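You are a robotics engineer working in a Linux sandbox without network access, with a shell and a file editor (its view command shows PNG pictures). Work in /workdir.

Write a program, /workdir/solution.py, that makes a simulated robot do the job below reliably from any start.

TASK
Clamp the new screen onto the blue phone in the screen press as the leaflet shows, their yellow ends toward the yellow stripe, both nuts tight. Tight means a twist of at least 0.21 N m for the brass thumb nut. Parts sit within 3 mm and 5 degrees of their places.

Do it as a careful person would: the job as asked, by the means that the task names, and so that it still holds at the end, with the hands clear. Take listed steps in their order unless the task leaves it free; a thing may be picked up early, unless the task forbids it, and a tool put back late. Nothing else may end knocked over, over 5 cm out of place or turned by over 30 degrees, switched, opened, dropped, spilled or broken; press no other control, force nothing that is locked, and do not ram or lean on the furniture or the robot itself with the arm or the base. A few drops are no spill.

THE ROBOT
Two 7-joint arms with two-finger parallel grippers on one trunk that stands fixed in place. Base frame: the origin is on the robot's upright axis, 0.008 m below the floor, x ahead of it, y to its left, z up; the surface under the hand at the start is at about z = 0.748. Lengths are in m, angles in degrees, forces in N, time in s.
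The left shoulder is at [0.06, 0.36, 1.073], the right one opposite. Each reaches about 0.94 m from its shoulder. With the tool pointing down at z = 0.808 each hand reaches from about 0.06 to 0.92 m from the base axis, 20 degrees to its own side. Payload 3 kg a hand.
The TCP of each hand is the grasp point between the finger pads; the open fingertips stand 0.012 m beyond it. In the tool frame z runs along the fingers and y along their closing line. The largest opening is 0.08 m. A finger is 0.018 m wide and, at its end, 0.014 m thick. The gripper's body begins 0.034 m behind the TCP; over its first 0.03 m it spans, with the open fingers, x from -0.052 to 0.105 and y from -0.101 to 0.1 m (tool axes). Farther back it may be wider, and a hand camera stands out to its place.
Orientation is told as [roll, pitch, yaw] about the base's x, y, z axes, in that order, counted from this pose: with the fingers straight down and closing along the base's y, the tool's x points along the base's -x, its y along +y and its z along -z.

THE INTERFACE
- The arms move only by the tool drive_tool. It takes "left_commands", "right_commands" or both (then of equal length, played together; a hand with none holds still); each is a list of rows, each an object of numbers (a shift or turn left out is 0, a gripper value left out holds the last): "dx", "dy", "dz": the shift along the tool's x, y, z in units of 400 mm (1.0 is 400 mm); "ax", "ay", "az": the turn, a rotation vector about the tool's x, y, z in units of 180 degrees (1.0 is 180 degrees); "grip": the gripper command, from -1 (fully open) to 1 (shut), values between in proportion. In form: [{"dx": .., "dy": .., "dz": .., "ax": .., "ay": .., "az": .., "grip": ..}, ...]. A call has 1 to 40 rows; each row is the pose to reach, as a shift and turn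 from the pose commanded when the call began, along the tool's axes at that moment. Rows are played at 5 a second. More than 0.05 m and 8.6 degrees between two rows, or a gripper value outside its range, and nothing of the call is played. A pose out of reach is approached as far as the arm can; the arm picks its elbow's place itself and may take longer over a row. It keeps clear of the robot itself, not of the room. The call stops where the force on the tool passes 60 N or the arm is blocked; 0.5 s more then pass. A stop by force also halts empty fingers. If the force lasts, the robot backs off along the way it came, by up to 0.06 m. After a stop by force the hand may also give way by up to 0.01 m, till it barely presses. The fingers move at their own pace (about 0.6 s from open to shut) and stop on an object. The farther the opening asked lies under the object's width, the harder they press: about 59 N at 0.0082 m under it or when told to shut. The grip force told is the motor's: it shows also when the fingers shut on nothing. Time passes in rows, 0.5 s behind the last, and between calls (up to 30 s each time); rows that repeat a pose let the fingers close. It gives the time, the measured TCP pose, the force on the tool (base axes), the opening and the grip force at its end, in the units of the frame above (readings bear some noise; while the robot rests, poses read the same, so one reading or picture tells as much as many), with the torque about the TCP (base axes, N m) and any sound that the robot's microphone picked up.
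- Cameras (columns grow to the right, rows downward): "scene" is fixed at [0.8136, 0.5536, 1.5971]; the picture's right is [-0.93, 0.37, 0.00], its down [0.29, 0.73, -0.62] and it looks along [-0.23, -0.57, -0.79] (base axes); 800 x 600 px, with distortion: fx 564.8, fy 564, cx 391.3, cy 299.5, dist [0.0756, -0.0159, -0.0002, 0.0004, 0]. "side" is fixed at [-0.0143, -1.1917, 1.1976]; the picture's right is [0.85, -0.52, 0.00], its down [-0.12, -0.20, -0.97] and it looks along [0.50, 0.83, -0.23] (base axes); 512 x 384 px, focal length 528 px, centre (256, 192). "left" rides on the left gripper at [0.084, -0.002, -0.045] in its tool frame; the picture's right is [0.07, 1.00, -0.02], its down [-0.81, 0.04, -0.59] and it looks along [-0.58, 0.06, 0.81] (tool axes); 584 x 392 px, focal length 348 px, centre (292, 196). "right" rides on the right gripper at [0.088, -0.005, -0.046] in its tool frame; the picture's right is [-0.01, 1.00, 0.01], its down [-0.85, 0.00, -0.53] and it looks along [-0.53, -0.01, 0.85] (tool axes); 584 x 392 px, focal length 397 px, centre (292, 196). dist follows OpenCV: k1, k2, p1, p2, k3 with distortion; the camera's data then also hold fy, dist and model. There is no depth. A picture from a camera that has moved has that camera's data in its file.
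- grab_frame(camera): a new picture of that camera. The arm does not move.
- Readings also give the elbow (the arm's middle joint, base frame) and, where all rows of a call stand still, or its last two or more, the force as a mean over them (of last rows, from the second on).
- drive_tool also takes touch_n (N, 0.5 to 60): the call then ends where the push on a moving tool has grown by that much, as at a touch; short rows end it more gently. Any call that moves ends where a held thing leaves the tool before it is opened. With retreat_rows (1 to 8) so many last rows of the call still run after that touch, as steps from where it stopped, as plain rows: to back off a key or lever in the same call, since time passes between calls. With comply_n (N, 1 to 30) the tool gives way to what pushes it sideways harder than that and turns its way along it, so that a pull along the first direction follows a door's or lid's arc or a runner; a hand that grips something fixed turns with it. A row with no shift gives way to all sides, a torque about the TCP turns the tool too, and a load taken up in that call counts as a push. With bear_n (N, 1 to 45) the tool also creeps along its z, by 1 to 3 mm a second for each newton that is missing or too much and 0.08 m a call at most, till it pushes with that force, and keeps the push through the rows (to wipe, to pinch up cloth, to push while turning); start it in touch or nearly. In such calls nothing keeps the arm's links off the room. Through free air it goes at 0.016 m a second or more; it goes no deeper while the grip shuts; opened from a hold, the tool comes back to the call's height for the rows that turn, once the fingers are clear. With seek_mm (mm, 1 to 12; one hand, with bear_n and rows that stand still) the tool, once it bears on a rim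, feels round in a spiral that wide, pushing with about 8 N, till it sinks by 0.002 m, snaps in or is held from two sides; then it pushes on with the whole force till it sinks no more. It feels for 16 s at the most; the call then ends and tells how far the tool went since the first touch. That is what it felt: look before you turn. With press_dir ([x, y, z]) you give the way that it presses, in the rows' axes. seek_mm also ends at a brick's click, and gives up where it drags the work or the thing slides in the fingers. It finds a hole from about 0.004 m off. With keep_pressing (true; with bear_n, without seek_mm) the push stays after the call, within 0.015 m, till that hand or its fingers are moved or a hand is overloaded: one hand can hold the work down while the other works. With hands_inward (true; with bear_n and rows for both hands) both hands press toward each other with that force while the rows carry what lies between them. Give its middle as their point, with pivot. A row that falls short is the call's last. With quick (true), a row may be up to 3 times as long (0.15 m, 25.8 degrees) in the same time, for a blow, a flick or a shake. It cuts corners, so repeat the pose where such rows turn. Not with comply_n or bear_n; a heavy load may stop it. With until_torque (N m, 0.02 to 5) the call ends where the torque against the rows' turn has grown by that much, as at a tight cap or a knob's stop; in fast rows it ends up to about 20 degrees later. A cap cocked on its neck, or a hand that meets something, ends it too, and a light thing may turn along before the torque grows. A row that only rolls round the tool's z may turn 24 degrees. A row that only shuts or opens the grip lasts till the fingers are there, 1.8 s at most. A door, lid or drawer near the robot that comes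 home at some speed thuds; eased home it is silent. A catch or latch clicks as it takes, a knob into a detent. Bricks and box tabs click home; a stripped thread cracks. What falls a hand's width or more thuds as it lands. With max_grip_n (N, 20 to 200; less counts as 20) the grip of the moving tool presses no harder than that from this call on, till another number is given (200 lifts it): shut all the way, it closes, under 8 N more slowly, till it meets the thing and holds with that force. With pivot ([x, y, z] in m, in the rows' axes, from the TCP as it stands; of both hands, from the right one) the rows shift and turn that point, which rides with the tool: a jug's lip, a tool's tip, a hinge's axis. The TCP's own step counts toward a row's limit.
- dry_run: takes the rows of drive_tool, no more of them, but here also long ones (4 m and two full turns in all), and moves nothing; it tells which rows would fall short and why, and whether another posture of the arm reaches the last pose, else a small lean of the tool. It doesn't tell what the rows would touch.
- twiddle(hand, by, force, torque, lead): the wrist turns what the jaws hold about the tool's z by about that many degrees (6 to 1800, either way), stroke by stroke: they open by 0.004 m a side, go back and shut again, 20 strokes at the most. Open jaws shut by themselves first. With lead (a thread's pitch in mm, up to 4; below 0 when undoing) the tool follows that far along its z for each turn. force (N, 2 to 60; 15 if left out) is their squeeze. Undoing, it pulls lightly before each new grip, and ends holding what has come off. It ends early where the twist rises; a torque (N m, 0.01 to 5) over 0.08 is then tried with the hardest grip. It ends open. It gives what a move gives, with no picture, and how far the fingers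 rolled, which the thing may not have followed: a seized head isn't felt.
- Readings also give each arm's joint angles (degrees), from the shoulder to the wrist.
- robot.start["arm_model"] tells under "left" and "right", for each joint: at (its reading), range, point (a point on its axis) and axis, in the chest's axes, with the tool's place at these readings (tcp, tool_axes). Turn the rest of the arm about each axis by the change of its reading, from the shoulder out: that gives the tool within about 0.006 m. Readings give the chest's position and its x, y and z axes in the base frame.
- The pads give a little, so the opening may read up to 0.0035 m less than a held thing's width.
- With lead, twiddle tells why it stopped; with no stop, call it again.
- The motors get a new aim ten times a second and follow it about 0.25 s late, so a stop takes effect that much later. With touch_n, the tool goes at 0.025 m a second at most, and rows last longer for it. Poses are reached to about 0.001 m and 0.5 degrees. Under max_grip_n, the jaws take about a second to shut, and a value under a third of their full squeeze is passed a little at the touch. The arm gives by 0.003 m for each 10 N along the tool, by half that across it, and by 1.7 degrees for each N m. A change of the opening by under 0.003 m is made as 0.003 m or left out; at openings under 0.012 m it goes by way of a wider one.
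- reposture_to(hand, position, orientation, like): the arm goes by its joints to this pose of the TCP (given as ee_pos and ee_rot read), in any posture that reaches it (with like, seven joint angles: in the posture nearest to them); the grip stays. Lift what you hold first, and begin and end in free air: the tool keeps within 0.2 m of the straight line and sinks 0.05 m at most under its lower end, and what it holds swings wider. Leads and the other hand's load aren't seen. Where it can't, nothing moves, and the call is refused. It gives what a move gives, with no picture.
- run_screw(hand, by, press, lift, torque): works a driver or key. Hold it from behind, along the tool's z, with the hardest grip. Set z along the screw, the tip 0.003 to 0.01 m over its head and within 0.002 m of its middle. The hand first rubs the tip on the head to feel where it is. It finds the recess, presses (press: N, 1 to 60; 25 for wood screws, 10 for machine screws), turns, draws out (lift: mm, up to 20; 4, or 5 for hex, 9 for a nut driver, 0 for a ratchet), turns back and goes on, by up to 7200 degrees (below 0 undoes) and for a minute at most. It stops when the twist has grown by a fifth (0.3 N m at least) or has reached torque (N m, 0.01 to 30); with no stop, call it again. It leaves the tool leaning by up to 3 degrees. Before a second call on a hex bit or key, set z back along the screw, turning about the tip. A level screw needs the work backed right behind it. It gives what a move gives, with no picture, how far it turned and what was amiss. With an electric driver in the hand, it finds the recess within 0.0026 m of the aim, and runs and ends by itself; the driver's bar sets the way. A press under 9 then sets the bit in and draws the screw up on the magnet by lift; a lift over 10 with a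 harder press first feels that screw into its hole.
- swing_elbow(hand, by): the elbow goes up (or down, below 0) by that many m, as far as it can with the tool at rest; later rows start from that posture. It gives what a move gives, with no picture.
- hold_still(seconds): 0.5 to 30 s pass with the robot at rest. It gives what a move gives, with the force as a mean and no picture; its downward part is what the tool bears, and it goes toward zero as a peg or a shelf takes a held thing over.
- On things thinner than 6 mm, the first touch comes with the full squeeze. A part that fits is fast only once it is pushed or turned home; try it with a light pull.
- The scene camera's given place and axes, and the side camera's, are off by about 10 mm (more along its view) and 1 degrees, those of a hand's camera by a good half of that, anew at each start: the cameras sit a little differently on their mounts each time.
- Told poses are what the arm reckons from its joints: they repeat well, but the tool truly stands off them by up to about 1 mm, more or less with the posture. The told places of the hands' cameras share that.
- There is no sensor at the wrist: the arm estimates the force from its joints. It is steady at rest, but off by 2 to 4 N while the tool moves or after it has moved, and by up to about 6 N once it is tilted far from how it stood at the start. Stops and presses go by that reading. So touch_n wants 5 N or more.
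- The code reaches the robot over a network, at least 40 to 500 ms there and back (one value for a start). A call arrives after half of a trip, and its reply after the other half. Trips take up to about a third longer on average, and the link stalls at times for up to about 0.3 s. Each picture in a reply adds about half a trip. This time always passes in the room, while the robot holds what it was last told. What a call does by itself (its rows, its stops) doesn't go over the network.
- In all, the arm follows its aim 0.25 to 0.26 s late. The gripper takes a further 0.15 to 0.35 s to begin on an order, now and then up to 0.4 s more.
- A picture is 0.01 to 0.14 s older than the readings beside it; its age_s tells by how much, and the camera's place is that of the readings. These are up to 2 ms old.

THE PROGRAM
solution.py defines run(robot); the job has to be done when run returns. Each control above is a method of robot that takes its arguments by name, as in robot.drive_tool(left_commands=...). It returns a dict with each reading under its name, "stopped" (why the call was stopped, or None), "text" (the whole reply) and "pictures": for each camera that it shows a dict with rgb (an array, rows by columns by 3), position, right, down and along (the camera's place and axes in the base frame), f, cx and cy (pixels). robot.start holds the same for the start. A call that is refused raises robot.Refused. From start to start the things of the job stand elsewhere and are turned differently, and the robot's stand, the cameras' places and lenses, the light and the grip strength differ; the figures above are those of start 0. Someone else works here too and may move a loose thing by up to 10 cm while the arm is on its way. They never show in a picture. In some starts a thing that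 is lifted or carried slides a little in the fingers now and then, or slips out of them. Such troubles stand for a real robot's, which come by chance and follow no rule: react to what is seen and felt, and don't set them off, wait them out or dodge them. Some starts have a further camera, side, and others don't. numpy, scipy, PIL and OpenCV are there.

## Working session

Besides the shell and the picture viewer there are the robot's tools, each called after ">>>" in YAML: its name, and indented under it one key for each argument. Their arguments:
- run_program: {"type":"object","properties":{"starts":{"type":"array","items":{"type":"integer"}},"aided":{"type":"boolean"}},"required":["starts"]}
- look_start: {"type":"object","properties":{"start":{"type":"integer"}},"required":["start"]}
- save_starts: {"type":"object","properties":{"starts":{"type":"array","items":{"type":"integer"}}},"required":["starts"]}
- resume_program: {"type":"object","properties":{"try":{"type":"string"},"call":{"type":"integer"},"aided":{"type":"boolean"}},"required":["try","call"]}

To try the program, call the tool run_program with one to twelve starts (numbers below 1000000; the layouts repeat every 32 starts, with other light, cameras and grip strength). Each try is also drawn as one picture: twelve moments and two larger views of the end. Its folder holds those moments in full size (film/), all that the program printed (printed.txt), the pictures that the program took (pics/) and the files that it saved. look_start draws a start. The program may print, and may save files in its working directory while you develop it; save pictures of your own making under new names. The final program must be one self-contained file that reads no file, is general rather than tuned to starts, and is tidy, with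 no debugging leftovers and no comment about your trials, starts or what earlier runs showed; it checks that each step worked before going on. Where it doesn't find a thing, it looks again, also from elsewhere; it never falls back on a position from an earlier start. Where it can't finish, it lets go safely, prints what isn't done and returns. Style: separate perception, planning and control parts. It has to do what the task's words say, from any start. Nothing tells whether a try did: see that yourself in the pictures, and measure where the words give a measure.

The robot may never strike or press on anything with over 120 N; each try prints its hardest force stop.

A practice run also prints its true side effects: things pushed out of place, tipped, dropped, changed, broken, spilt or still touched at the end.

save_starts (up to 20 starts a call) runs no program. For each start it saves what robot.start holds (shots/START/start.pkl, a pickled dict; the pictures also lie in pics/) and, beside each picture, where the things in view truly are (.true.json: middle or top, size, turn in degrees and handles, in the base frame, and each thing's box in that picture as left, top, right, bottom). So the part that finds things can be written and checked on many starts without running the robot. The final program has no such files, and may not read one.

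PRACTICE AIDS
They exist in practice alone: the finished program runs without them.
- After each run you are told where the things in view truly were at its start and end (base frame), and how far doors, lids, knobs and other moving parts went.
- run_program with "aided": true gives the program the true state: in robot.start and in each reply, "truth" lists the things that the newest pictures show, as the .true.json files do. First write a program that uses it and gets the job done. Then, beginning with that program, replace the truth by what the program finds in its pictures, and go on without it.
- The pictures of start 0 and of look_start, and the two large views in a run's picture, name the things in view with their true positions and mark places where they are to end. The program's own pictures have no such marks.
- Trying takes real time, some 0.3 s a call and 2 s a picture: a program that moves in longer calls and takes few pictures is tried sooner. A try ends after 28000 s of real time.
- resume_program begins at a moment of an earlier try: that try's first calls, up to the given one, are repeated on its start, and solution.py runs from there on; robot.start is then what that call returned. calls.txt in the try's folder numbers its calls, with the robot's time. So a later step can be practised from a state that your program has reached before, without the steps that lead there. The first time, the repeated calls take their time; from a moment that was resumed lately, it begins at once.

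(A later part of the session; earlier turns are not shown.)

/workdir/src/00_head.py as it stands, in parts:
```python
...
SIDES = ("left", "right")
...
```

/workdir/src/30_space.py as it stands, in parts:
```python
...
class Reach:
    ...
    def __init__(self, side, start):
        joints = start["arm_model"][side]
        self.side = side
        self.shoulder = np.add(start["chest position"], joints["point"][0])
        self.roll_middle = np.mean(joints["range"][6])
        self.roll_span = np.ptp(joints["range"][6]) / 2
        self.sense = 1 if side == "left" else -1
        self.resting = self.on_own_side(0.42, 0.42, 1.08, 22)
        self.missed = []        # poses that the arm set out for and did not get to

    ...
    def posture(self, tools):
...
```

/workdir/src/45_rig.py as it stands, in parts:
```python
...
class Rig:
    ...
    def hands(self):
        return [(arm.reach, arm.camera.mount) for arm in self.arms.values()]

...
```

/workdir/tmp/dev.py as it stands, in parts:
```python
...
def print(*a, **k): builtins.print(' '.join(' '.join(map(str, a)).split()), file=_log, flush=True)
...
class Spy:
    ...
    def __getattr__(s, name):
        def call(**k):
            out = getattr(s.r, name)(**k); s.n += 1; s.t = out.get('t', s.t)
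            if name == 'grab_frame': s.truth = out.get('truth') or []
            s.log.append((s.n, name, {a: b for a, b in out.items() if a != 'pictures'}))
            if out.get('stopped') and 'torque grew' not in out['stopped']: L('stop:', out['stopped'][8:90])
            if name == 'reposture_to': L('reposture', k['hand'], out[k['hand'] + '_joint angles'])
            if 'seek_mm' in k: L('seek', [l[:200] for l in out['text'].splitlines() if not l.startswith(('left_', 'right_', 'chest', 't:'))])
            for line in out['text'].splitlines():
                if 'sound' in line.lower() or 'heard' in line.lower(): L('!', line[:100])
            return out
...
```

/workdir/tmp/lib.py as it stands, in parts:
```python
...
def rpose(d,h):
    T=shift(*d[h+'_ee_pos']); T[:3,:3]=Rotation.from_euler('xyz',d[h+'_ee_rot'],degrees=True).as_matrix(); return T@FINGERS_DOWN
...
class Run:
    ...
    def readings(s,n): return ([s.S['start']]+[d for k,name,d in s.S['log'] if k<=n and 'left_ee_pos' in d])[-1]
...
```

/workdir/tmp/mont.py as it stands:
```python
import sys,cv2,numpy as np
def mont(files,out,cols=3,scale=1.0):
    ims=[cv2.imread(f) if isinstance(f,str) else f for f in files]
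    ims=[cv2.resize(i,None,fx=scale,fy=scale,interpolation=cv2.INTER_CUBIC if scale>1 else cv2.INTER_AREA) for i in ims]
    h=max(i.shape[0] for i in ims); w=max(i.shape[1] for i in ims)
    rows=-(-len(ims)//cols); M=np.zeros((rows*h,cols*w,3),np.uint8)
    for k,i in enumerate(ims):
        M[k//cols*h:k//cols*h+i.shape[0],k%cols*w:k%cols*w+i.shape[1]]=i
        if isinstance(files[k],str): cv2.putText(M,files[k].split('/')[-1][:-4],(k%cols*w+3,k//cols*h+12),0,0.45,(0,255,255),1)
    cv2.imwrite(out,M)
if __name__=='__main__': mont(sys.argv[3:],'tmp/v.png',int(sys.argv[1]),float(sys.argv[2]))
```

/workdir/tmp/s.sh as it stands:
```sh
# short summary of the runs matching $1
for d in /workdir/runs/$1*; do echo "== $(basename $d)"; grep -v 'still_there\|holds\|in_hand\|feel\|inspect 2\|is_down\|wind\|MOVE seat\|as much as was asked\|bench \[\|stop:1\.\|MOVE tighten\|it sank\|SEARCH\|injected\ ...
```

>>> run_program:
  starts: [19,1,4,13,16,20]
  aided: true

```text
start 19: the program ran to its end; ended at 940 s after 492 calls; force stops 0; side effects: none; picture: runs/017_start19/film.png
truly, at the start (base frame, m): corner stop middle [0.691, 0.237, 0.75], turned -147.0 degrees; corner stop middle [0.865, 0.377, 0.75], turned 157.0 degrees; corner stop middle [0.635, 0.19, 0.75], turned 13.0 degrees; corner stop middle [0.795, 0.262, 0.75], turned -164.0 degrees; screenless blue phone middle [0.815, -0.259, 0.763], turned 96.0 degrees; new white screen middle [0.911, -0.247, 0.76], turned 94.0 degrees; red press pad middle [0.634, -0.285, 0.747], turned 23.0 degrees; black pressure bar middle [0.565, -0.069, 0.747], turned 130.0 degrees; brass thumb nut middle [0.79, 0.391, 0.75], turned 145.0 degrees; brass thumb nut middle [0.606, 0.3, 0.75],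 turned -86.0 degrees; cleaning alcohol bottle middle [0.441, 0.367, 0.812], turned -170.0 degrees; cotton bud pot middle [0.647, 0.072, 0.789], turned -54.0 degrees
truly, at the end (base frame, m): corner stop middle [0.859, -0.007, 0.767], turned 14.0 degrees; corner stop middle [0.8, -0.022, 0.767], turned -166.0 degrees; corner stop middle [0.768, 0.105, 0.767], turned 103.0 degrees; corner stop middle [0.827, 0.12, 0.767], turned 14.0 degrees; screenless blue phone middle [0.815, 0.049, 0.763], turned -76.0 degrees; new white screen middle [0.812, 0.049, 0.769], turned -76.0 degrees; red press pad middle [0.812, 0.049, 0.776], turned -75.0 degrees; black pressure bar middle [0.813, 0.048, 0.787], turned 104.0 degrees; brass thumb nut middle [0.787, 0.151, 0.807], turned -68.0 degrees; brass thumb nut middle [0.839, -0.053, 0.807], turned 79.0 degrees; cleaning alcohol bottle middle [0.441, 0.367, 0.812], turned -170.0 degrees

start 1: the program ran to its end; ended at 710 s after 330 calls; force stops 0; side effects: none; picture: runs/017_start1/film.png
truly, at the start (base frame, m): corner stop middle [0.476, -0.052, 0.745], turned 142.0 degrees; corner stop middle [0.747, 0.125, 0.745], turned -147.0 degrees; corner stop middle [0.831, 0.124, 0.745], turned -178.0 degrees; corner stop middle [0.751, 0.192, 0.745], turned -157.0 degrees; screenless blue phone middle [0.672, -0.279, 0.758], turned 62.0 degrees; new white screen middle [0.749, -0.3, 0.755], turned 77.0 degrees; red press pad middle [0.395, -0.173, 0.742], turned 118.0 degrees; black pressure bar middle [0.617, 0.032, 0.742], turned 77.0 degrees; brass thumb nut middle [0.86, 0.221, 0.744], turned 89.0 degrees; brass thumb nut middle [0.685, 0.217, 0.744], turned -19.0 degrees; cotton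 bud pot middle [0.549, -0.23, 0.784], turned -41.0 degrees; ribbed parts rest middle [0.71, -0.287, 0.745], turned -104.0 degrees
truly, at the end (base frame, m): corner stop middle [0.789, -0.106, 0.76], turned -96.0 degrees; corner stop middle [0.8, 0.011, 0.76], turned 85.0 degrees; corner stop middle [0.735, -0.1, 0.76], turned 175.0 degrees; corner stop middle [0.746, 0.017, 0.76], turned 84.0 degrees; screenless blue phone middle [0.767, -0.044, 0.756], turned -95.0 degrees; new white screen middle [0.767, -0.044, 0.761], turned -95.0 degrees; red press pad middle [0.704, -0.066, 0.763], turned -69.0 degrees; black pressure bar middle [0.617, 0.032, 0.742], turned 77.0 degrees; brass thumb nut middle [0.86, 0.221, 0.744], turned 89.0 degrees; brass thumb nut middle [0.685, 0.217, 0.744], turned -19.0 degrees; cotton bud pot middle [0.549, -0.23, 0.784], turned -41.0 degrees; new green battery pack middle [0.579, -0.611, 0.743], turned -54.0 degrees

start 4: the program ran to its end; ended at 271 s after 187 calls; force stops 0; side effects: none; picture: runs/017_start4/film.png
truly, at the start (base frame, m): corner stop middle [0.814, 0.269, 0.748], turned 99.0 degrees; corner stop middle [0.716, 0.323, 0.748], turned -126.0 degrees; corner stop middle [0.604, 0.171, 0.748], turned 153.0 degrees; corner stop middle [0.726, 0.395, 0.748], turned -15.0 degrees; screenless blue phone middle [0.567, -0.26, 0.761], turned 110.0 degrees; new white screen middle [0.654, -0.238, 0.759], turned -81.0 degrees; red press pad middle [0.338, -0.004, 0.744], turned -156.0 degrees; black pressure bar middle [0.557, 0.277, 0.744], turned -25.0 degrees; brass thumb nut middle [0.593, 0.342, 0.747], turned 114.0 degrees; brass thumb nut middle [0.655, 0.058, 0.747],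 turned 117.0 degrees; cleaning alcohol bottle middle [0.58, -0.067, 0.81], turned -175.0 degrees; ribbed parts rest middle [0.611, -0.25, 0.748], turned -75.0 degrees
truly, at the end (base frame, m): corner stop middle [0.814, 0.269, 0.748], turned 99.0 degrees; corner stop middle [0.488, 0.119, 0.748], turned -53.0 degrees; corner stop middle [0.604, 0.171, 0.748], turned 153.0 degrees; corner stop middle [0.726, 0.395, 0.748], turned -15.0 degrees; screenless blue phone middle [0.567, -0.26, 0.761], turned 110.0 degrees; new white screen middle [0.654, -0.238, 0.759], turned -81.0 degrees; red press pad middle [0.338, -0.004, 0.744], turned -156.0 degrees; black pressure bar middle [0.557, 0.277, 0.744], turned -25.0 degrees; brass thumb nut middle [0.593, 0.342, 0.747], turned 114.0 degrees; brass thumb nut middle [0.655, 0.058, 0.747], turned 117.0 degrees; cleaning alcohol bottle middle [0.58, -0.067, 0.81], turned -175.0 degrees; new green battery pack middle [0.511, -0.579, 0.745], turned -128.0 degrees; steel thumb screw middle [0.668, -0.54, 0.759], turned -96.0 degrees; ribbed parts rest middle [0.611, -0.25, 0.748], turned -75.0 degrees; steel thumb screw middle [0.663, -0.591, 0.759], turned -96.0 degrees

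start 13: the program ran to its end; ended at 660 s after 319 calls; force stops 0; side effects: none; picture: runs/017_start13/film.png
truly, at the start (base frame, m): corner stop middle [0.809, 0.222, 0.745], turned -23.0 degrees; corner stop middle [0.605, 0.044, 0.745], turned -96.0 degrees; corner stop middle [0.637, 0.206, 0.745], turned -7.0 degrees; corner stop middle [0.724, -0.105, 0.745], turned -78.0 degrees; screenless blue phone middle [0.749, -0.281, 0.758], turned 105.0 degrees; new white screen middle [0.841, -0.246, 0.756], turned 113.0 degrees; red press pad middle [0.527, -0.239, 0.742], turned 118.0 degrees; black pressure bar middle [0.544, 0.226, 0.742], turned -111.0 degrees; brass thumb nut middle [0.738, 0.157, 0.744], turned -56.0 degrees; brass thumb nut middle [0.712, 0.064, 0.744], turned 41.0 degrees; cotton bud pot middle [0.788, 0.382, 0.784], turned -87.0 degrees
truly, at the end (base frame, m): corner stop middle [0.788, 0.072, 0.762], turned 94.0 degrees; corner stop middle [0.849, 0.076, 0.762], turned 4.0 degrees; corner stop middle [0.856, -0.055, 0.762], turned -85.0 degrees; corner stop middle [0.795, -0.059, 0.762], turned -177.0 degrees; screenless blue phone middle [0.822, 0.008, 0.758], turned -87.0 degrees; new white screen middle [0.776, -0.179, 0.755], turned 37.0 degrees; red press pad middle [0.527, -0.239, 0.742], turned 118.0 degrees; black pressure bar middle [0.544, 0.226, 0.742], turned -111.0 degrees; brass thumb nut middle [0.738, 0.157, 0.744], turned -56.0 degrees; brass thumb nut middle [0.712, 0.064, 0.744], turned 41.0 degrees

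start 16: the program ran to its end; ended at 569 s after 297 calls; force stops 0; side effects: none; picture: runs/017_start16/film.png
truly, at the start (base frame, m): corner stop middle [0.729, 0.247, 0.742], turned 135.0 degrees; corner stop middle [0.804, 0.436, 0.742], turned 25.0 degrees; corner stop middle [0.69, 0.062, 0.742], turned -165.0 degrees; corner stop middle [0.862, 0.364, 0.742], turned -75.0 degrees; screenless blue phone middle [0.644, -0.207, 0.755], turned 77.0 degrees; new white screen middle [0.774, -0.21, 0.753], turned -83.0 degrees; red press pad middle [0.374, 0.126, 0.739], turned 144.0 degrees; black pressure bar middle [0.53, 0.022, 0.739], turned 69.0 degrees; brass thumb nut middle [0.628, -0.03, 0.741], turned 155.0 degrees; brass thumb nut middle [0.649, 0.326, 0.741], turned 177.0 degrees; ribbed parts rest middle [0.727, -0.207, 0.743], turned -89.0 degrees
truly, at the end (base frame, m): corner stop middle [0.804, 0.138, 0.758], turned 10.0 degrees; corner stop middle [0.826, 0.02, 0.758], turned -77.0 degrees; corner stop middle [0.772, 0.01, 0.758], turned -171.0 degrees; corner stop middle [0.75, 0.128, 0.758], turned 100.0 degrees; screenless blue phone middle [0.788, 0.073, 0.754], turned -79.0 degrees; new white screen middle [0.789, 0.073, 0.759], turned -80.0 degrees; red press pad middle [0.389, 0.123, 0.739], turned 146.0 degrees; black pressure bar middle [0.53, 0.022, 0.739], turned 69.0 degrees; brass thumb nut middle [0.628, -0.03, 0.741], turned 155.0 degrees; brass thumb nut middle [0.649, 0.326, 0.741], turned 177.0 degrees; cleaning alcohol bottle middle [0.687, 0.592, 0.805], turned -76.0 degrees

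start 20: the program ran to its end; ended at 668 s after 352 calls; force stops 0; side effects: none; picture: runs/017_start20/film.png
truly, at the start (base frame, m): corner stop middle [0.822, 0.423, 0.756], turned -165.0 degrees; corner stop middle [0.511, 0.323, 0.756], turned 120.0 degrees; corner stop middle [0.796, 0.242, 0.756], turned 65.0 degrees; corner stop middle [0.664, 0.26, 0.756], turned -175.0 degrees; screenless blue phone middle [0.709, -0.208, 0.771], turned 93.0 degrees; new white screen middle [0.803, -0.229, 0.768], turned -76.0 degrees; red press pad middle [0.737, -0.386, 0.753], turned -8.0 degrees; black pressure bar middle [0.533, 0.053, 0.753], turned 55.0 degrees; brass thumb nut middle [0.745, -0.101, 0.755], turned -164.0 degrees; brass thumb nut middle [0.693, 0.058, 0.755], turned 3.0 degrees; ribbed parts rest middle [0.762, -0.214, 0.758], turned -105.0 degrees
truly, at the end (base frame, m): corner stop middle [0.801, -0.024, 0.771], turned -163.0 degrees; corner stop middle [0.853, -0.01, 0.771], turned -75.0 degrees; corner stop middle [0.772, 0.089, 0.771], turned 104.0 degrees; corner stop middle [0.824, 0.102, 0.771], turned 15.0 degrees; screenless blue phone middle [0.812, 0.039, 0.767], turned -75.0 degrees; new white screen middle [0.812, 0.039, 0.772], turned -75.0 degrees; red press pad middle [0.795, -0.085, 0.77], turned -53.0 degrees; black pressure bar middle [0.533, 0.053, 0.753], turned 55.0 degrees; brass thumb nut middle [0.745, -0.101, 0.755], turned -164.0 degrees; brass thumb nut middle [0.693, 0.058, 0.755], turned 3.0 degrees
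```

```bash
cd /workdir; sed -i 's/MOVE tighten/MOVE tighten\\|it sank\\|SEARCH\\|injected\\|lacking 0\\|arm stopped: stopped/; s/| cut/| sed -E "s\/ t[0-9]+\\]\/]\/; s\/\\[.(left|right) joints.*touch:\/\/" | cut/' tmp/s.sh; sh tmp/s.sh 017 125 26
```

```text
== 017_start1
[59] INJECT drop from [-20. 148. 67.]
[68] anyhow 136 3 2s [75.8 13.2 74.4] 0.87 tilt 1 T [-0.1 -0. 0.6] yaw 0 tilt 180
[81] INJECT drop from [-21. 61. 32.]
[92] anyhow 140 3 2s [74.6 1.6 75.8] 0.92 tilt 2 T [-0.3 -0.2 1.6] yaw -0 tilt 0
Setback: the corner stop is no longer where it was
[122] anyhow 134 3 2s [81.4 20. 74.4] 0.89 tilt 1 T [0.4 0.5 1.3] yaw 0 tilt 180
[194] INJECT drop from [ 0. -26. 78.]
[203] anyhow 180 3 3s [77.1 -7.2 76.7] 0.98 tilt 7 T [-0.1 0.6 1.2] yaw -1 tilt 6
[203] MOVE set aside right screen [77.1 -7.2 76.7] [ 75.5 -29.8 75.4] w56 cost -3.0 tilt 0 lean 0 drop 0.1
[249] INJECT drop from [-57. -19. 64.]
[258] anyhow 71 3 1s [70.3 -6.6 76.1] 0.96 tilt 29 T [0.8 0.1 1.7] yaw 0 tilt 28
Setback: no hand can bring the press pad to its seat
[265] anyhow 73 3 1s [70.3 -6.6 76.2] 0.96 tilt 30 T [0.9 0. 1.4] yaw 0 tilt 28
Setback: no hand can bring the press pad to its seat
[272] anyhow 73 3 1s [70.3 -6.6 76.2] 0.94 tilt 30 T [0.8 0. 0.9] yaw 0 tilt 28
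Setback: no hand can bring the press pad to its seat
[279] anyhow 69 3 1s [70.3 -6.6 76.1] 0.96 tilt 29 T [0.8 0.1 1.7] yaw 0 tilt 28
Setback: no hand can bring the press pad to its seat
[286] anyhow 75 3 1s [70.3 -6.6 76.2] 0.95 tilt 30 T [0.9 0.1 1. ] yaw 0 tilt 28
Setback: no hand can bring the press pad to its seat
[293] anyhow 71 3 1s [70.3 -6.6 76.2] 0.96 tilt 30 T [0.9 0. 1. ] yaw 0 tilt 28
Setback: no hand can bring the press pad to its seat
[300] anyhow 73 3 1s [70.3 -6.6 76.1] 0.97 tilt 30 T [0.8 0. 1.7] yaw 0 tilt 28
Setback: no hand can bring the press pad to its seat
[307] anyhow 73 3 1s [70.3 -6.6 76.2] 0.96 tilt 30 T [0.9 0. 1.1] yaw 0 tilt 28
Setback: no hand can bring the press pad to its seat
== 017_start13
[61] INJECT drop from [-34. 64. 34.]
[72] anyhow 136 3 2s [78.8 7.1 76.2] 0.99 tilt 1 T [ 0.4 -0.4 -0. ] yaw -0 tilt 0
Setback: the corner stop is no longer where it was
[104] anyhow 134 3 2s [56.6 -2. 74.6] 0.94 tilt 2 T [-0. -0.1 -1. ] yaw 0 tilt 0
[151] INJECT drop from [ -68. -253. 78.]
[160] anyhow 97 3 1s [ 75.4 -24.6 75.8] 1.00 tilt 9 T [ 1.3 0.4 -0.6] yaw -0 tilt 9
[160] MOVE set aside right phone [ 75.4 -24.6 75.8] [ 76.2 -27.7 75.7] w62 cost 3.3 tilt 0 lean 5 drop 2.5
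[184] anyhow 109 3 2s [ 76.5 -27.5 75.8] 1.00 tilt 0 T [ 1.3 -0.4 -0. ] yaw 0 tilt 0
Setback: the screen is no longer where it was
[214] anyhow 95 3 2s [ 91. -23.5 74.9] 1.00 tilt 14 T [0.7 0.5 0.3] yaw 0 tilt 13
[214] MOVE set aside right screen [ 91. -23.5 74.9] [ 76.2 -27.7 75.7] w61 cost 7.4 tilt 30 lean 13 drop 7.1
[245] INJECT drop from [ -47. -191. 74.]
[254] anyhow 105 3 2s [ 77.6 -18. 75.6] 0.98 tilt 1 T [ 0.4 0.5 -1. ] yaw 0 tilt 0
Setback: no hand can bring the screen to its seat
[261] anyhow 99 3 2s [ 77.5 -17.9 75.6] 0.98 tilt 0 T [ 0.5 0.3 -0.5] yaw 0 tilt 0
Setback: no hand can bring the screen to its seat
[268] anyhow 99 3 2s [ 77.6 -18. 75.6] 0.97 tilt 1 T [ 0.2 0.6 -1.1] yaw 0 tilt 0
Setback: no hand can bring the screen to its seat
[275] anyhow 89 3 2s [ 77.5 -17.9 75.5] 0.98 tilt 0 T [ 0.5 0.5 -0.4] yaw 0 tilt 0
Setback: no hand can bring the screen to its seat
[282] anyhow 93 3 2s [ 77.6 -18. 75.6] 0.98 tilt 0 T [ 0.4 0.5 -0.6] yaw 0 tilt 0
Setback: no hand can bring the screen to its seat
[289] anyhow 97 3 2s [ 77.6 -18. 75.5] 0.98 tilt 0 T [ 0.4 0.6 -0.4] yaw 0 tilt 0
Setback: no hand can bring the screen to its seat
[296] anyhow 97 3 2s [ 77.6 -18. 75.5] 0.99 tilt 0 T [ 0.5 0.6 -0.3] yaw 0 tilt 0
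Setback: no hand can bring the screen to its seat
== 017_start16
[59] INJECT drop from [ 16. 230. 67.]
[68] anyhow 136 3 2s [80. 28.8 74.2] 0.94 tilt 179 T [-0.3 0.2 -0.2] yaw 0 tilt 180
[68] MOVE set aside left corner stop [80. 28.8 74.2] [49.9 20.3 73.4] w43 cost 42.5 tilt 45 lean 101 drop 24.3
[95] anyhow 136 3 2s [51.2 19.6 75. ] 0.95 tilt 90 T [-0.2 -0. -0.9] yaw 1 tilt 90
[95] MOVE set aside left corner stop [51.2 19.6 75. ] [49.9 20.3 73.4] w14 cost 10.5 tilt 35 lean 10 drop 2.5
Setback: the left arm stopped: it fell short
[102] MOVE set aside left corner stop [51.2 19.6 75. ] [49.9 20.3 73.4] w30 cost 11.4 tilt 45 lean 20 drop 5.1
[127] anyhow 136 3 2s [49.7 20.2 74.2] 0.99 tilt 2 T [ 0.4 -0.4 -0.1] yaw 0 tilt 0
[141] INJECT drop from [-16. -64. 36.]
[153] anyhow 199 3 3s [77.2 1. 75.7] 0.98 tilt 2 T [-0.2 -0. 1. ] yaw -0 tilt 0
[219] INJECT drop from [-100. -184. 76.]
[228] anyhow 153 3 2s [ 69.5 -11.2 73.7] 1.00 tilt 0 T [0.1 0.4 1.4] yaw -0 tilt 0
[261] INJECT drop from [ 0. 0. 61.]
[271] anyhow 81 2 1s [78.9 7.3 75.9] 0.98 tilt 0 T [ 0.2 -0.2 -0.4] yaw -0 tilt 0
[272] stop: in row 20 (left hand): the arm was blocked (forearm on something outside); the com
[273] stop: in row 2 (left hand): the arm was blocked (forearm on something outside); the comm
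[274] stop: in row 2 (left hand): the arm was blocked; the commanded pose is now the measured
[275] stop: in row 2 (left hand): the arm was blocked; the commanded pose is now the measured
[276] stop: in row 2 (left hand): the arm was blocked (forearm on something outside); the comm
[277] stop: in row 2 (left hand): the arm was blocked; the commanded pose is now the measured
[278] stop: in row 2 (left hand): the arm was blocked; the commanded pose is now the measured
[279] stop: in row 3 (left hand): the arm was blocked; the commanded pose is now the measured
[280] stop: in row 2 (left hand): the arm was blocked; the commanded pose is now the measured
[281] stop: in row 2 (left hand): the arm was blocked (forearm on something outside); the comm
[282] stop: in row 3 (left hand): the arm was blocked (forearm on something outside); the comm
[293] INJECT drop from [-404. 49. 64.]
== 017_start19
Setback: the corner stop is no longer where it was
[60] anyhow 136 3 2s [83.2 33.2 75.2] 0.96 tilt 1 T [ 0. 0.7 -1.6] yaw 0 tilt 0
[92] seek ['left hand out of reach, approached as far as the arm can: row 2 (row 2: the arm is stretched; short by 0.0 m and 
[114] MOVE set aside left corner stop [69.1 23.6 75. ] [69.2 -4.4 74.2] w33 cost 11.0 tilt 5 lean 0 drop -0.0
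[125] stop: in row 7 (left hand): the held thing left the tool; the commanded pose is now the
[125] ! heard: thud
[136] anyhow 148 3 2s [68.2 -7.1 75.3] 0.87 tilt 2 T [ 0.6 1. -2.5] yaw -0 tilt 180
[165] stop: in row 3 (right hand): the held thing left the tool; the commanded pose is now the
[166] INJECT drop from [ 1. -297. 78.]
[175] anyhow 99 3 1s [ 81.6 -26.2 76.3] 1.00 tilt 0 T [ 0.4 -0.1 0.2] yaw -0 tilt 0
[193] MOVE slide right parts rest [ 86.7 -25.5 75.1] [ 80.7 -35.9 74.3] w18 cost 21.5 tilt 0 lean 0 drop 0.0
[215] INJECT drop from [ 5. -211. 71.]
[224] anyhow 81 3 1s [ 82.1 -16.2 74.3] 0.99 tilt 0 T [ 0.5 0.8 -0.3] yaw 0 tilt 0
Setback: no hand can bring the screen to its seat
[231] anyhow 107 3 2s [ 82.1 -16.2 74.3] 1.00 tilt 0 T [ 0.5 0.7 -0.3] yaw 0 tilt 0
Setback: no hand can bring the screen to its seat
[238] anyhow 115 3 2s [ 82.1 -16.2 74.4] 1.00 tilt 0 T [ 0.6 0.9 -0.6] yaw -0 tilt 0
Setback: no hand can bring the screen to its seat
[245] anyhow 97 3 2s [ 82.1 -16.2 74.4] 1.00 tilt 0 T [ 0.6 0.8 -0.7] yaw 0 tilt 0
[270] anyhow 129 3 2s [81.3 4.9 77.3] 0.95 tilt 7 T [ 0.6 0.5 -0.5] yaw -0 tilt 7
[270] MOVE set aside left screen [81.3 4.9 77.3] [69.2 -4.4 74.2] w61 cost 5.9 tilt 5 lean 7 drop 3.6
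[280] stop: in row 5 (left hand): the held thing left the tool; the commanded pose is now the
[289] anyhow 144 3 2s [80.2 3. 77.2] 0.97 tilt 11 T [-0. 0.2 -0.1] yaw -0 tilt 11
[289] MOVE set aside right screen [80.2 3. 77.2] [69.2 -4.4 74.2] w61 cost 12.7 tilt 25 lean 8 drop 4.3
Setback: the jaws don't hold the screen
[309] anyhow 148 3 2s [79. 3. 76.9] 0.97 tilt 0 T [ 0.6 1.1 -0.2] yaw 0 tilt 0
== 017_start20
[81] INJECT drop from [11. 63. 32.]
[91] anyhow 135 3 2s [82.3 10.3 77.1] 0.97 tilt 1 T [-0.5 -0.7 -0.1] yaw -1 tilt 0
[103] INJECT drop from [-23. -50. 37.]
[114] anyhow 137 3 2s [73.6 -2.5 76.3] 0.93 tilt 91 T [-0.2 -1. 0.2] yaw -0 tilt 90
[114] MOVE set aside right corner stop [73.6 -2.5 76.3] [61.9 -1.2 74.8] w14 cost 10.1 tilt 25 lean 21 drop 5.3
[140] anyhow 134 3 2s [61.9 -1.4 75.7] 0.96 tilt 1 T [-0.3 -0.1 -0.9] yaw 0 tilt 0
[190] INJECT drop from [-3. -5. 83.]
[200] anyhow 159 3 2s [81.8 4.2 77.5] 1.00 tilt 11 T [-0. -0.6 -0.4] yaw 0 tilt 12
[200] MOVE set aside left phone [81.8 4.2 77.5] [63.7 27.2 74.8] w55 cost 5.7 tilt 15 lean 11 drop 8.8
[270] INJECT drop from [ -21. -121. 64.]
[280] anyhow 41 3 0s [79.5 -8.4 77. ] 0.98 tilt 17 T [-0.1 -0.8 -0. ] yaw -1 tilt 17
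Setback: no hand can bring the press pad to its seat
[287] anyhow 42 3 0s [79.5 -8.4 77. ] 0.97 tilt 18 T [-0.1 -0.7 0.4] yaw -1 tilt 17
Setback: no hand can bring the press pad to its seat
[294] anyhow 42 3 0s [79.5 -8.4 77. ] 0.98 tilt 18 T [ 0. -0.6 0.3] yaw -1 tilt 17
Setback: no hand can bring the press pad to its seat
[301] anyhow 42 3 0s [79.5 -8.4 77. ] 0.96 tilt 19 T [-0. -0.6 -0. ] yaw -1 tilt 17
Setback: no hand can bring the press pad to its seat
[308] anyhow 42 3 0s [79.5 -8.4 76.9] 0.98 tilt 18 T [-0. -0.8 0.6] yaw -1 tilt 17
Setback: no hand can bring the press pad to its seat
[315] anyhow 42 3 0s [79.5 -8.4 77. ] 0.99 tilt 18 T [ 0. -0.8 -0. ] yaw -1 tilt 17
Setback: no hand can bring the press pad to its seat
[322] anyhow 42 3 0s [79.5 -8.4 77. ] 0.99 tilt 18 T [ 0.1 -0.7 -0. ] yaw -1 tilt 17
Setback: no hand can bring the press pad to its seat
[329] anyhow 42 3 0s [79.5 -8.4 76.9] 0.98 tilt 18 T [-0. -0.9 0.7] yaw -0 tilt 17
Setback: no hand can bring the press pad to its seat
== 017_start4
[60] INJECT drop from [-22. 78. 106.]
[69] anyhow 136 3 2s [77.6 8.8 76.4] 0.96 tilt 177 T [ 0.1 0.1 -0.1] yaw 0 tilt 180
[69] MOVE set aside left corner stop [77.6 8.8 76.4] [49.7 12.7 73.9] w47 cost 42.9 tilt 45 lean 101 drop 25.7
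[94] anyhow 136 3 2s [51.2 12.9 75.7] 0.99 tilt 90 T [ 0.6 0.2 -1.1] yaw 31 tilt 90
[94] MOVE set aside left corner stop [51.2 12.9 75.7] [49.7 12.7 73.9] w15 cost 9.0 tilt 40 lean 5 drop 1.5
Setback: the left arm stopped: it fell short
Setback: the left arm stopped: it fell short
Setback: the left arm stopped: it fell short
Setback: the left arm stopped: it fell short
Setback: the left arm stopped: it fell short
Setback: the left arm stopped: it fell short
Setback: the left arm stopped: it fell short
Setback: the left arm stopped: it fell short
Setback: the left arm stopped: it fell short
Setback: the left arm stopped: it fell short
Setback: the left arm stopped: it fell short
Stopped, as there were too many setbacks. Not done: seat the corner stops; seat the phone; seat the screen; seat the press pa
[187] END real 183
```

```bash
cd /workdir && cat > tmp/j.py <<'E'
from lib import *
R=Run(sys.argv[1]); h=sys.argv[2]; reach=R.hands[SIDES.index(h)][0]
for n in map(int,sys.argv[3:]):
    d=R.readings(n); p=reach.posture(rpose(d,h))
    print(n,d[h+'_ee_pos'],d[h+'_ee_rot'],np.round(d[h+'_joint angles']).astype(int),np.round(d[h+'_elbow'],2),d[h+'_wrist_force'],f'slack {p.slack:.3f} bend {p.bend:.0f} roll {p.roll:.0f}',p.wrist.round(2))
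    for l in d['text'].splitlines():
        if 'reach' in l or 'short' in l: print('    ',l[:260])
print(np.round(R.S['start']['arm_model'][h]['range']).tolist())
E
cd tmp; python3 j.py 017_start16 left 269 272 273 282 283 284; grep -A1 '^.271.*MOVE' ../runs/017_start16/log.txt | cut -c1-150; sed -n '/^.94 .*MOVE/,+12p' ../runs/017_start4/log.txt | cut -c1-130; python3 j.py 017_start4 left 97 98 99 100 101 102; python3 j.py 017_start16 left 100 101
```

```text
269 [0.7671, 0.0669, 0.9174] [11.7, 8.3, -107.8] [160 -80 -97  76 -92  82 -52] [0.38 0.39 1.12] [-0.5, -0.4, -0.9] slack 0.078 bend 46 roll -76 [0.65 0.1  1.1 ]
272 [0.4779, 0.3542, 1.0513] [-4.8, 13.9, -26.6] [ 93 -68 -70 128 -51 102  21] [0.15 0.64 1.22] [0.6, 1.5, -0.6] slack 0.285 bend 74 roll -24 [0.44 0.35 1.27]
273 [0.4749, 0.353, 1.0523] [-4.7, 14.0, -26.3] [ 93 -67 -69 128 -50 102  21] [0.15 0.63 1.22] [0.7, 0.3, 0.3] slack 0.287 bend 74 roll -23 [0.44 0.35 1.27]
282 [0.4266, 0.4061, 1.0769] [-0.8, 20.8, -4.2] [ 72 -50 -63 132 -34  98  25] [0.06 0.59 1.31] [-0.3, 0.7, 0.0] slack 0.293 bend 84 roll -9 [0.42 0.4  1.3 ]
283 [0.4265, 0.4058, 1.0769] [-0.8, 20.8, -4.2] [ 72 -50 -63 132 -34  98  25] [0.06 0.59 1.31] [-0.4, 0.7, 0.4] slack 0.293 bend 84 roll -9 [0.42 0.4  1.3 ]
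284 [0.4147, 0.1129, 0.8581] [-3.5, 22.1, -36.0] [ 141  -44 -107  131  -41   68   29] [0.29 0.45 1.28] [-0.1, 0.6, 0.0] slack 0.290 bend 55 roll -4 [0.42 0.12 1.08]
[[-164.0, 164.0], [-99.0, 99.0], [-164.0, 164.0], [6.0, 174.0], [-164.0, 164.0], [-33.0, 179.0], [-209.0, 119.0]]
[271 t519] MOVE seat left press pad [37.5 12.5 73.9] [78.8 7.4 76. ] w54 cost 1.2 tilt 20 lean 0 drop 0.0
[272 t526] stop: in row 20 (left hand): the arm was blocked (forearm on something outside); the com
[94 t164] MOVE set aside left corner stop [51.2 12.9 75.7] [49.7 12.7 73.9] w15 cost 9.0 tilt 40 lean 5 drop 1.5
[97 t173] still_there 1 [ 0.2 0.3 0.1 0. -0. -0.1] 0.92 T [ 0.3 -0.1 -1.2] yaw 31 tilt 90
[97 t173] still_there 1 [-0. 0. 0.1 -0. 0. -0. ] 0.92 T [ 0.3 -0.1 -1.3] yaw 31 tilt 90
[99 t177] still_there 2 [ 0.5 -0.2 -2. 0. -0. -0.6] 0.88 T [0.1 0.3 0.9] yaw 31 tilt 90
[99 t177] still_there 1 [ 0.5 -0.5 -0.4 -0. 0. 0.6] 0.94 T [-0.4 0.8 1.3] yaw 31 tilt 90
[100 t181] feel 0.5 [ 0.2 -0.1 -0.5]
[101 t182] holds -0.9 37.8
[102 t182] in_hand [-0.9 0.4 1. -0.1 0.1 -0.1] 0.84 T [ 0.7 -0.1 0.9] yaw 13 tilt 90
Setback: the left arm stopped: it fell short
[106 t191] stop: in row 8 (left hand): the force on the tool changed by as much as was asked; the c
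[106 t191] feel 17.0 [-0.1 0.1 0.4]
[108 t194] SEARCH corner stop
Setback: the left arm stopped: it fell short
97 [0.5361, 0.1012, 0.8277] [-3.6, 28.1, -52.1] [  8  37  25 104 -22  72  -6] [0.3  0.29 1.28] [-1.1, 1.0, -0.1] slack 0.160 bend 69 roll -16 [0.54 0.08 1.05]
98 [0.5018, 0.1283, 0.8227] [0.2, -40.0, -52.2] [   8   20   20  135  136   15 -161] [0.24 0.31 1.34] [1.0, -0.1, -1.2] slack 0.306 bend 20 roll -149 [0.42 0.16 1.03]
99 [0.5018, 0.1283, 0.8227] [0.2, -40.0, -52.2] [   8   20   20  135  136   15 -161] [0.24 0.31 1.34] [1.0, -0.1, -1.2] slack 0.306 bend 20 roll -149 [0.42 0.16 1.03]
100 [0.5024, 0.1282, 0.7752] [0.1, -39.9, -51.9] [  12   28   15  132  141   18 -168] [0.27 0.3  1.32] [0.2, -0.1, -0.5] slack 0.288 bend 23 roll -158 [0.43 0.16 0.99]
101 [0.5024, 0.1283, 0.7752] [0.1, -39.9, -52.0] [  12   28   15  132  141   18 -168] [0.27 0.3  1.32] [0.3, -0.1, -0.6] slack 0.289 bend 23 roll -158 [0.43 0.16 0.99]
102 [0.5024, 0.1283, 0.7752] [0.1, -39.9, -52.0] [  12   28   15  132  141   18 -168] [0.27 0.3  1.32] [0.3, -0.1, -0.6] slack 0.289 bend 23 roll -158 [0.43 0.16 0.99]
[[-164.0, 164.0], [-99.0, 99.0], [-164.0, 164.0], [6.0, 174.0], [-164.0, 164.0], [-33.0, 179.0], [-209.0, 119.0]]
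100 [0.5366, 0.2019, 0.8716] [-0.9, 1.9, -124.8] [-28  17  45 136 -26  35 -88] [0.22 0.38 1.36] [0.8, 1.1, 0.1] slack 0.304 bend 32 roll -103 [0.45 0.23 1.08]
101 [0.5164, 0.2035, 0.8728] [-22.7, -5.6, 88.7] [ -36   14   50  144  -78   20 -188] [0.2  0.38 1.37] [-0.6, 1.5, -0.2] slack 0.371 bend 9 roll -213 [0.39 0.26 1.05]
[[-164.0, 164.0], [-99.0, 99.0], [-164.0, 164.0], [6.0, 174.0], [-164.0, 164.0], [-33.0, 179.0], [-209.0, 119.0]]
```

```bash
cd /workdir && wc -l src/*.py && cat mk.sh && cat src/00_head.py src/10_shapes.py
```

```text
  123 src/00_head.py
  156 src/10_shapes.py
  259 src/20_vision.py
  126 src/25_find.py
  174 src/27_parts.py
  142 src/28_bench.py
  224 src/30_space.py
  393 src/35_grasp.py
  145 src/40_control.py
  112 src/45_rig.py
  297 src/50_job.py
 2151 total
cd /workdir; cat src/[0-8]*.py "$@" > solution.py; python3 -m py_compile solution.py
"""Clamp the new screen onto the phone in the screen press.

The leaflet's order: four corner stops onto their pins, then phone, screen and
pad between the stops, the bar over the studs, and two thumb nuts, done up.

The file has six parts: geometry, the shapes of the things, perception,
planning, control, and the job itself. A pose is a 4 x 4 matrix in the base
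frame; lengths are in metres and angles in degrees unless marked otherwise.
"""
import copy
import itertools
from contextlib import suppress
from dataclasses import dataclass, field, replace

import cv2
import numpy as np
from numpy.lib.stride_tricks import sliding_window_view
from numpy.linalg import inv, norm
from scipy.ndimage import gaussian_filter1d
from scipy.optimize import least_squares, linear_sum_assignment
from scipy.spatial.transform import Rotation

MM = 0.001
SIDES = ("left", "right")


class Setback(Exception):
    """A step did not work; it may be tried again after a new look."""


class Unfinished(Exception):
    """The job can't be taken any further."""


# =============================================================================
# Geometry
# =============================================================================

UP = np.array([0.0, 0.0, 1.0])
FINGERS_DOWN = np.diag([-1.0, 1.0, -1.0, 1.0])


def shift(x=0.0, y=0.0, z=0.0):
    pose = np.eye(4)
    pose[:3, 3] = x, y, z
    return pose


def turn(x=0.0, y=0.0, z=0.0):
    """The turn with this rotation vector."""
    pose = np.eye(4)
    pose[:3, :3] = cv2.Rodrigues(np.radians([float(x), float(y), float(z)]))[0]
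    return pose


def scaling(factor):
    return np.diag([factor, factor, factor, 1.0])


def motion(six):
    """A shift in millimetres and a turn in degrees, as one pose."""
    pose = turn(*six[3:6])
    pose[:3, 3] = np.multiply(six[:3], MM)
    return pose


def carry(pose, points):
    """Points carried by one pose, or by each pose of a stack."""
    return points @ np.swapaxes(pose[..., :3, :3], -1, -2) + pose[..., None, :3, 3]


def place_of(pose):
    return pose[..., :3, 3]


def yaw_of(pose):
    return np.degrees(np.arctan2(pose[1, 0], pose[0, 0]))


def tilt_of(pose):
    return np.degrees(np.arccos(np.clip(pose[..., 2, 2], -1, 1)))


def distance(one, other):
    return norm(place_of(one) - place_of(other), axis=-1)


def angle_between(one, other):
    trace = (one[..., :3, :3] * other[..., :3, :3]).sum(axis=(-1, -2))
    return np.degrees(np.arccos(np.clip((trace - 1) / 2, -1, 1)))


def wrap(angle, middle=0.0):
    return middle + (angle - middle + 180) % 360 - 180


def unit(vectors):
    return vectors / np.maximum(norm(vectors, axis=-1, keepdims=True), 1e-12)


def dot(one, other):
    return (one * other).sum(axis=-1)


def blend(one, other, share):
    """The pose that lies this share of the shortest way from one to the other."""
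    step = Rotation.from_matrix(one[:3, :3].T @ other[:3, :3]).as_rotvec(degrees=True)
    pose = one @ turn(*(step * share))
    pose[:3, 3] = place_of(one) + share * (place_of(other) - place_of(one))
    return pose


def lean_and_yaw(tool):
    """Split a tool's orientation into a lean from upright (about x, y) and a yaw."""
    axis = np.cross(UP, -tool[:3, 2])
    lean = unit(axis)[:2] * np.degrees(np.arctan2(norm(axis), -tool[2, 2]))
    return lean, yaw_of(turn(*-lean) @ tool @ FINGERS_DOWN)


def tool_pose(place, lean=(0.0, 0.0), yaw=0.0):
    return shift(*place) @ turn(*lean) @ turn(z=yaw) @ FINGERS_DOWN


# =============================================================================
# Shapes of the things, in millimetres at nominal size
#
# The kit's true size is measured on the press. A part's frame lies in the
# middle of its underside; yellow ends point along +x.
# =============================================================================

def rectangle(x0, x1, y0, y1):
    return np.array([(x0, y0), (x1, y0), (x1, y1), (x0, y1)], float)


def circle(radius, x=0.0, y=0.0, corners=20):
    angles = np.linspace(0, 2 * np.pi, corners, endpoint=False)
    return np.c_[x + radius * np.cos(angles), y + radius * np.sin(angles)]


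def rounded(half_length, half_width, radius):
    return np.vstack([circle(radius, i * (half_length - radius), j * (half_width - radius), 12)
                      for i in (-1, 1) for j in (-1, 1)])


def at_height(outline, z):
    return np.c_[outline, np.full(len(outline), float(z))] * MM


def prism(outline, bottom, top):
    return np.vstack([at_height(outline, bottom), at_height(outline, top)])


class Mark:
    """A figure on a top face or, below zero, on the underside, given anticlockwise from above.

    The figure stands out from its ground in the named colour channel.
    """

    def __init__(self, outline, z, channel, spacing=3.0, corner_gap=0.0):
        corners = at_height(outline, z)
        points, tangents = [], []
        for start, end in zip(corners, np.roll(corners, -1, axis=0)):
            tangent = unit(end - start)
            length = norm(end - start) / MM - 2 * corner_gap
            count = max(1, round(length / spacing))
            steps = corner_gap + (np.arange(count) + 0.5) * length / count
            points += [start + tangent * step * MM for step in steps]
            tangents += [tangent] * count
        self.channel, self.facing = channel, -1 if z < 0 else 1
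        self.points, self.tangents = np.array(points), self.facing * np.array(tangents)


@dataclass(eq=False)
class Shape:
    name: str
    solids: list                                # convex pieces, as their corners
    channel: str = None                         # the one that shows the silhouette
    marks: list = field(default_factory=list)
    twins: tuple = (0,)                         # turns about z that change nothing

    def __post_init__(self):
        self.corners = np.vstack(self.solids)
        self.size = np.ptp(self.corners, axis=0)
        self.middle = (self.corners.min(axis=0) + self.corners.max(axis=0)) / 2


PLATE_HEIGHT, PIN_TOP, BOSS_TOP, BAR_TOP, STUD_TOP, STUD_X = 16.0, 9.5, 21.2, 31.2, 43.3, 99.5
REST_HEIGHT, RIB_WIDTH = 18.3, 10.0
STOP_SEAT_X, STOP_SEAT_Y = 61.46, 28.3
PIN_PLACES = [(i * x, j * y) for x, y in ((70.96, 19.68), (52.85, 37.8))
              for i in (-1, 1) for j in (-1, 1)]
ARROW_X, STRIPE_X = 47.6, 115.5

PRESS = Shape(
    "screen press",
    [prism(rectangle(-124.5, 124.5, -64, 64), -PLATE_HEIGHT, 0),
     prism(rectangle(-143, 143, -12, 12), -PLATE_HEIGHT, -8)]
    + [prism(circle(2.5, x, y), 0, PIN_TOP) for x, y in PIN_PLACES]
    + [prism(circle(radius, x), 0, top) for x in (-STUD_X, STUD_X)
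       for radius, top in ((11, BOSS_TOP), (4, STUD_TOP))],
    marks=[Mark(rectangle(110.55, 120.5, -57.5, 57.5), 0, "yellow", corner_gap=1),
           Mark([(42.65, -10.3), (57.55, 0), (42.65, 10.3)], 0, "yellow", 1.5, 2),
           Mark(rectangle(-62.1, 62.1, -28.9, 28.9), 0, "line", corner_gap=9)])

STOP_ARM = np.array([(x, y, z) for x in (-15.55, 15.55) for y, z in
                     ((15.55, 0), (15.55, 15.8), (3.5, 15.8), (1.3, 12), (1.3, 0))]) * MM
STOP = Shape(
    "corner stop", [STOP_ARM, STOP_ARM[:, [1, 0, 2]]], "red",
    [Mark(circle(3, x, y, 10), z, "dark")
     for x, y in ((-8.55, 9.5), (9.5, -8.55)) for z in (-0.1, 15.8)])

PHONE = Shape(
    "phone", [prism(rounded(62, 29, 8), 0, 8)], None,
    [Mark(rectangle(47.1, 56.4, -21.8, 21.8), 8.2, "yellow", corner_gap=1),
     Mark(rectangle(-56.9, 56.9, -23.55, 23.55), 8.2, "light", 4, 6),
     Mark(rectangle(-38.5, 24.1, -20.5, 6.6), 8.2, "dark", 4, 2)])

SCREEN = Shape(
    "screen", [prism(rounded(62, 29, 8), 0, 3)], "white",
    [Mark(rectangle(54.5, 60.3, -16.2, 16.2), 3.2, "yellow", 2, 1),
     Mark(rectangle(-44.6, 44.6, -24.2, 24.2), 3.2, "dark", 3, 2)])

PAD = Shape("press pad", [prism(rounded(61, 28, 8), 0, 10)], "red", twins=(0, 180))

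BAR = Shape(
    "pressure bar", [prism(rectangle(-116.3, 116.3, -24, 24), 0, 10)], "dark",
    [Mark(circle(5, x, 0, 10), 10, "dark") for x in (-STUD_X, STUD_X)], twins=(0, 180))

NUT = Shape(
    "thumb nut", [prism(circle(13.75, corners=24), 4, 14.8), prism(circle(8), 0, 4)], "brass",
    [Mark(circle(4.3, corners=16), z, "dark") for z in (-0.1, 14.8)],
    twins=tuple(range(0, 360, 15)))

BOTTLE_CAP = Shape("bottle", [prism(circle(23.5, corners=28), 118, 142)], "blue")
POT_LID = Shape("cotton bud pot", [prism(circle(36.7, corners=28), 84, 95)], "brass")
TALL_RADIUS = 37 * MM

WALL = Shape("wall", [prism(rectangle(-900, 900, -400, -200), 0, 600)])

LEAFLET = Shape(
    "leaflet",
    [np.array([(x, y, z) for x in (-210, 210) for y, z in ((0, 1), (-188, 265))]) * MM], "paper")

TALL_THINGS = (BOTTLE_CAP, POT_LID)
KIT = {STOP: 4, PHONE: 1, SCREEN: 1, PAD: 1, BAR: 1, NUT: 2}


def rest_shape(width, length, height):
    """The ribbed rest of phone and screen, whose measures vary on their own."""
    ribs = [prism(rectangle(x - RIB_WIDTH / 2, x + RIB_WIDTH / 2, -length / 2, length / 2), 0, height)
            for x in (-0.38 * width, 0.38 * width)]
    board = prism(rectangle(-width / 2, width / 2, -length / 2, length / 2), 0, 4)
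    return Shape("parts rest", [board, *ribs], "red")


@dataclass(eq=False)
class Thing:
    shape: Shape
    pose: np.ndarray
    scale: float = 1.0
    support: float = 1.0        # the share of its edges that the pictures confirm

    @property
    def model(self):
        """The map from the shape's coordinates to the base frame."""
        return self.pose @ scaling(self.scale)

    @property
    def middle(self):
        return carry(self.model, self.shape.middle)[0]

    @property
    def size(self):
        return self.shape.size * self.scale

    def at(self, pose):
        return Thing(self.shape, pose, self.scale)
```

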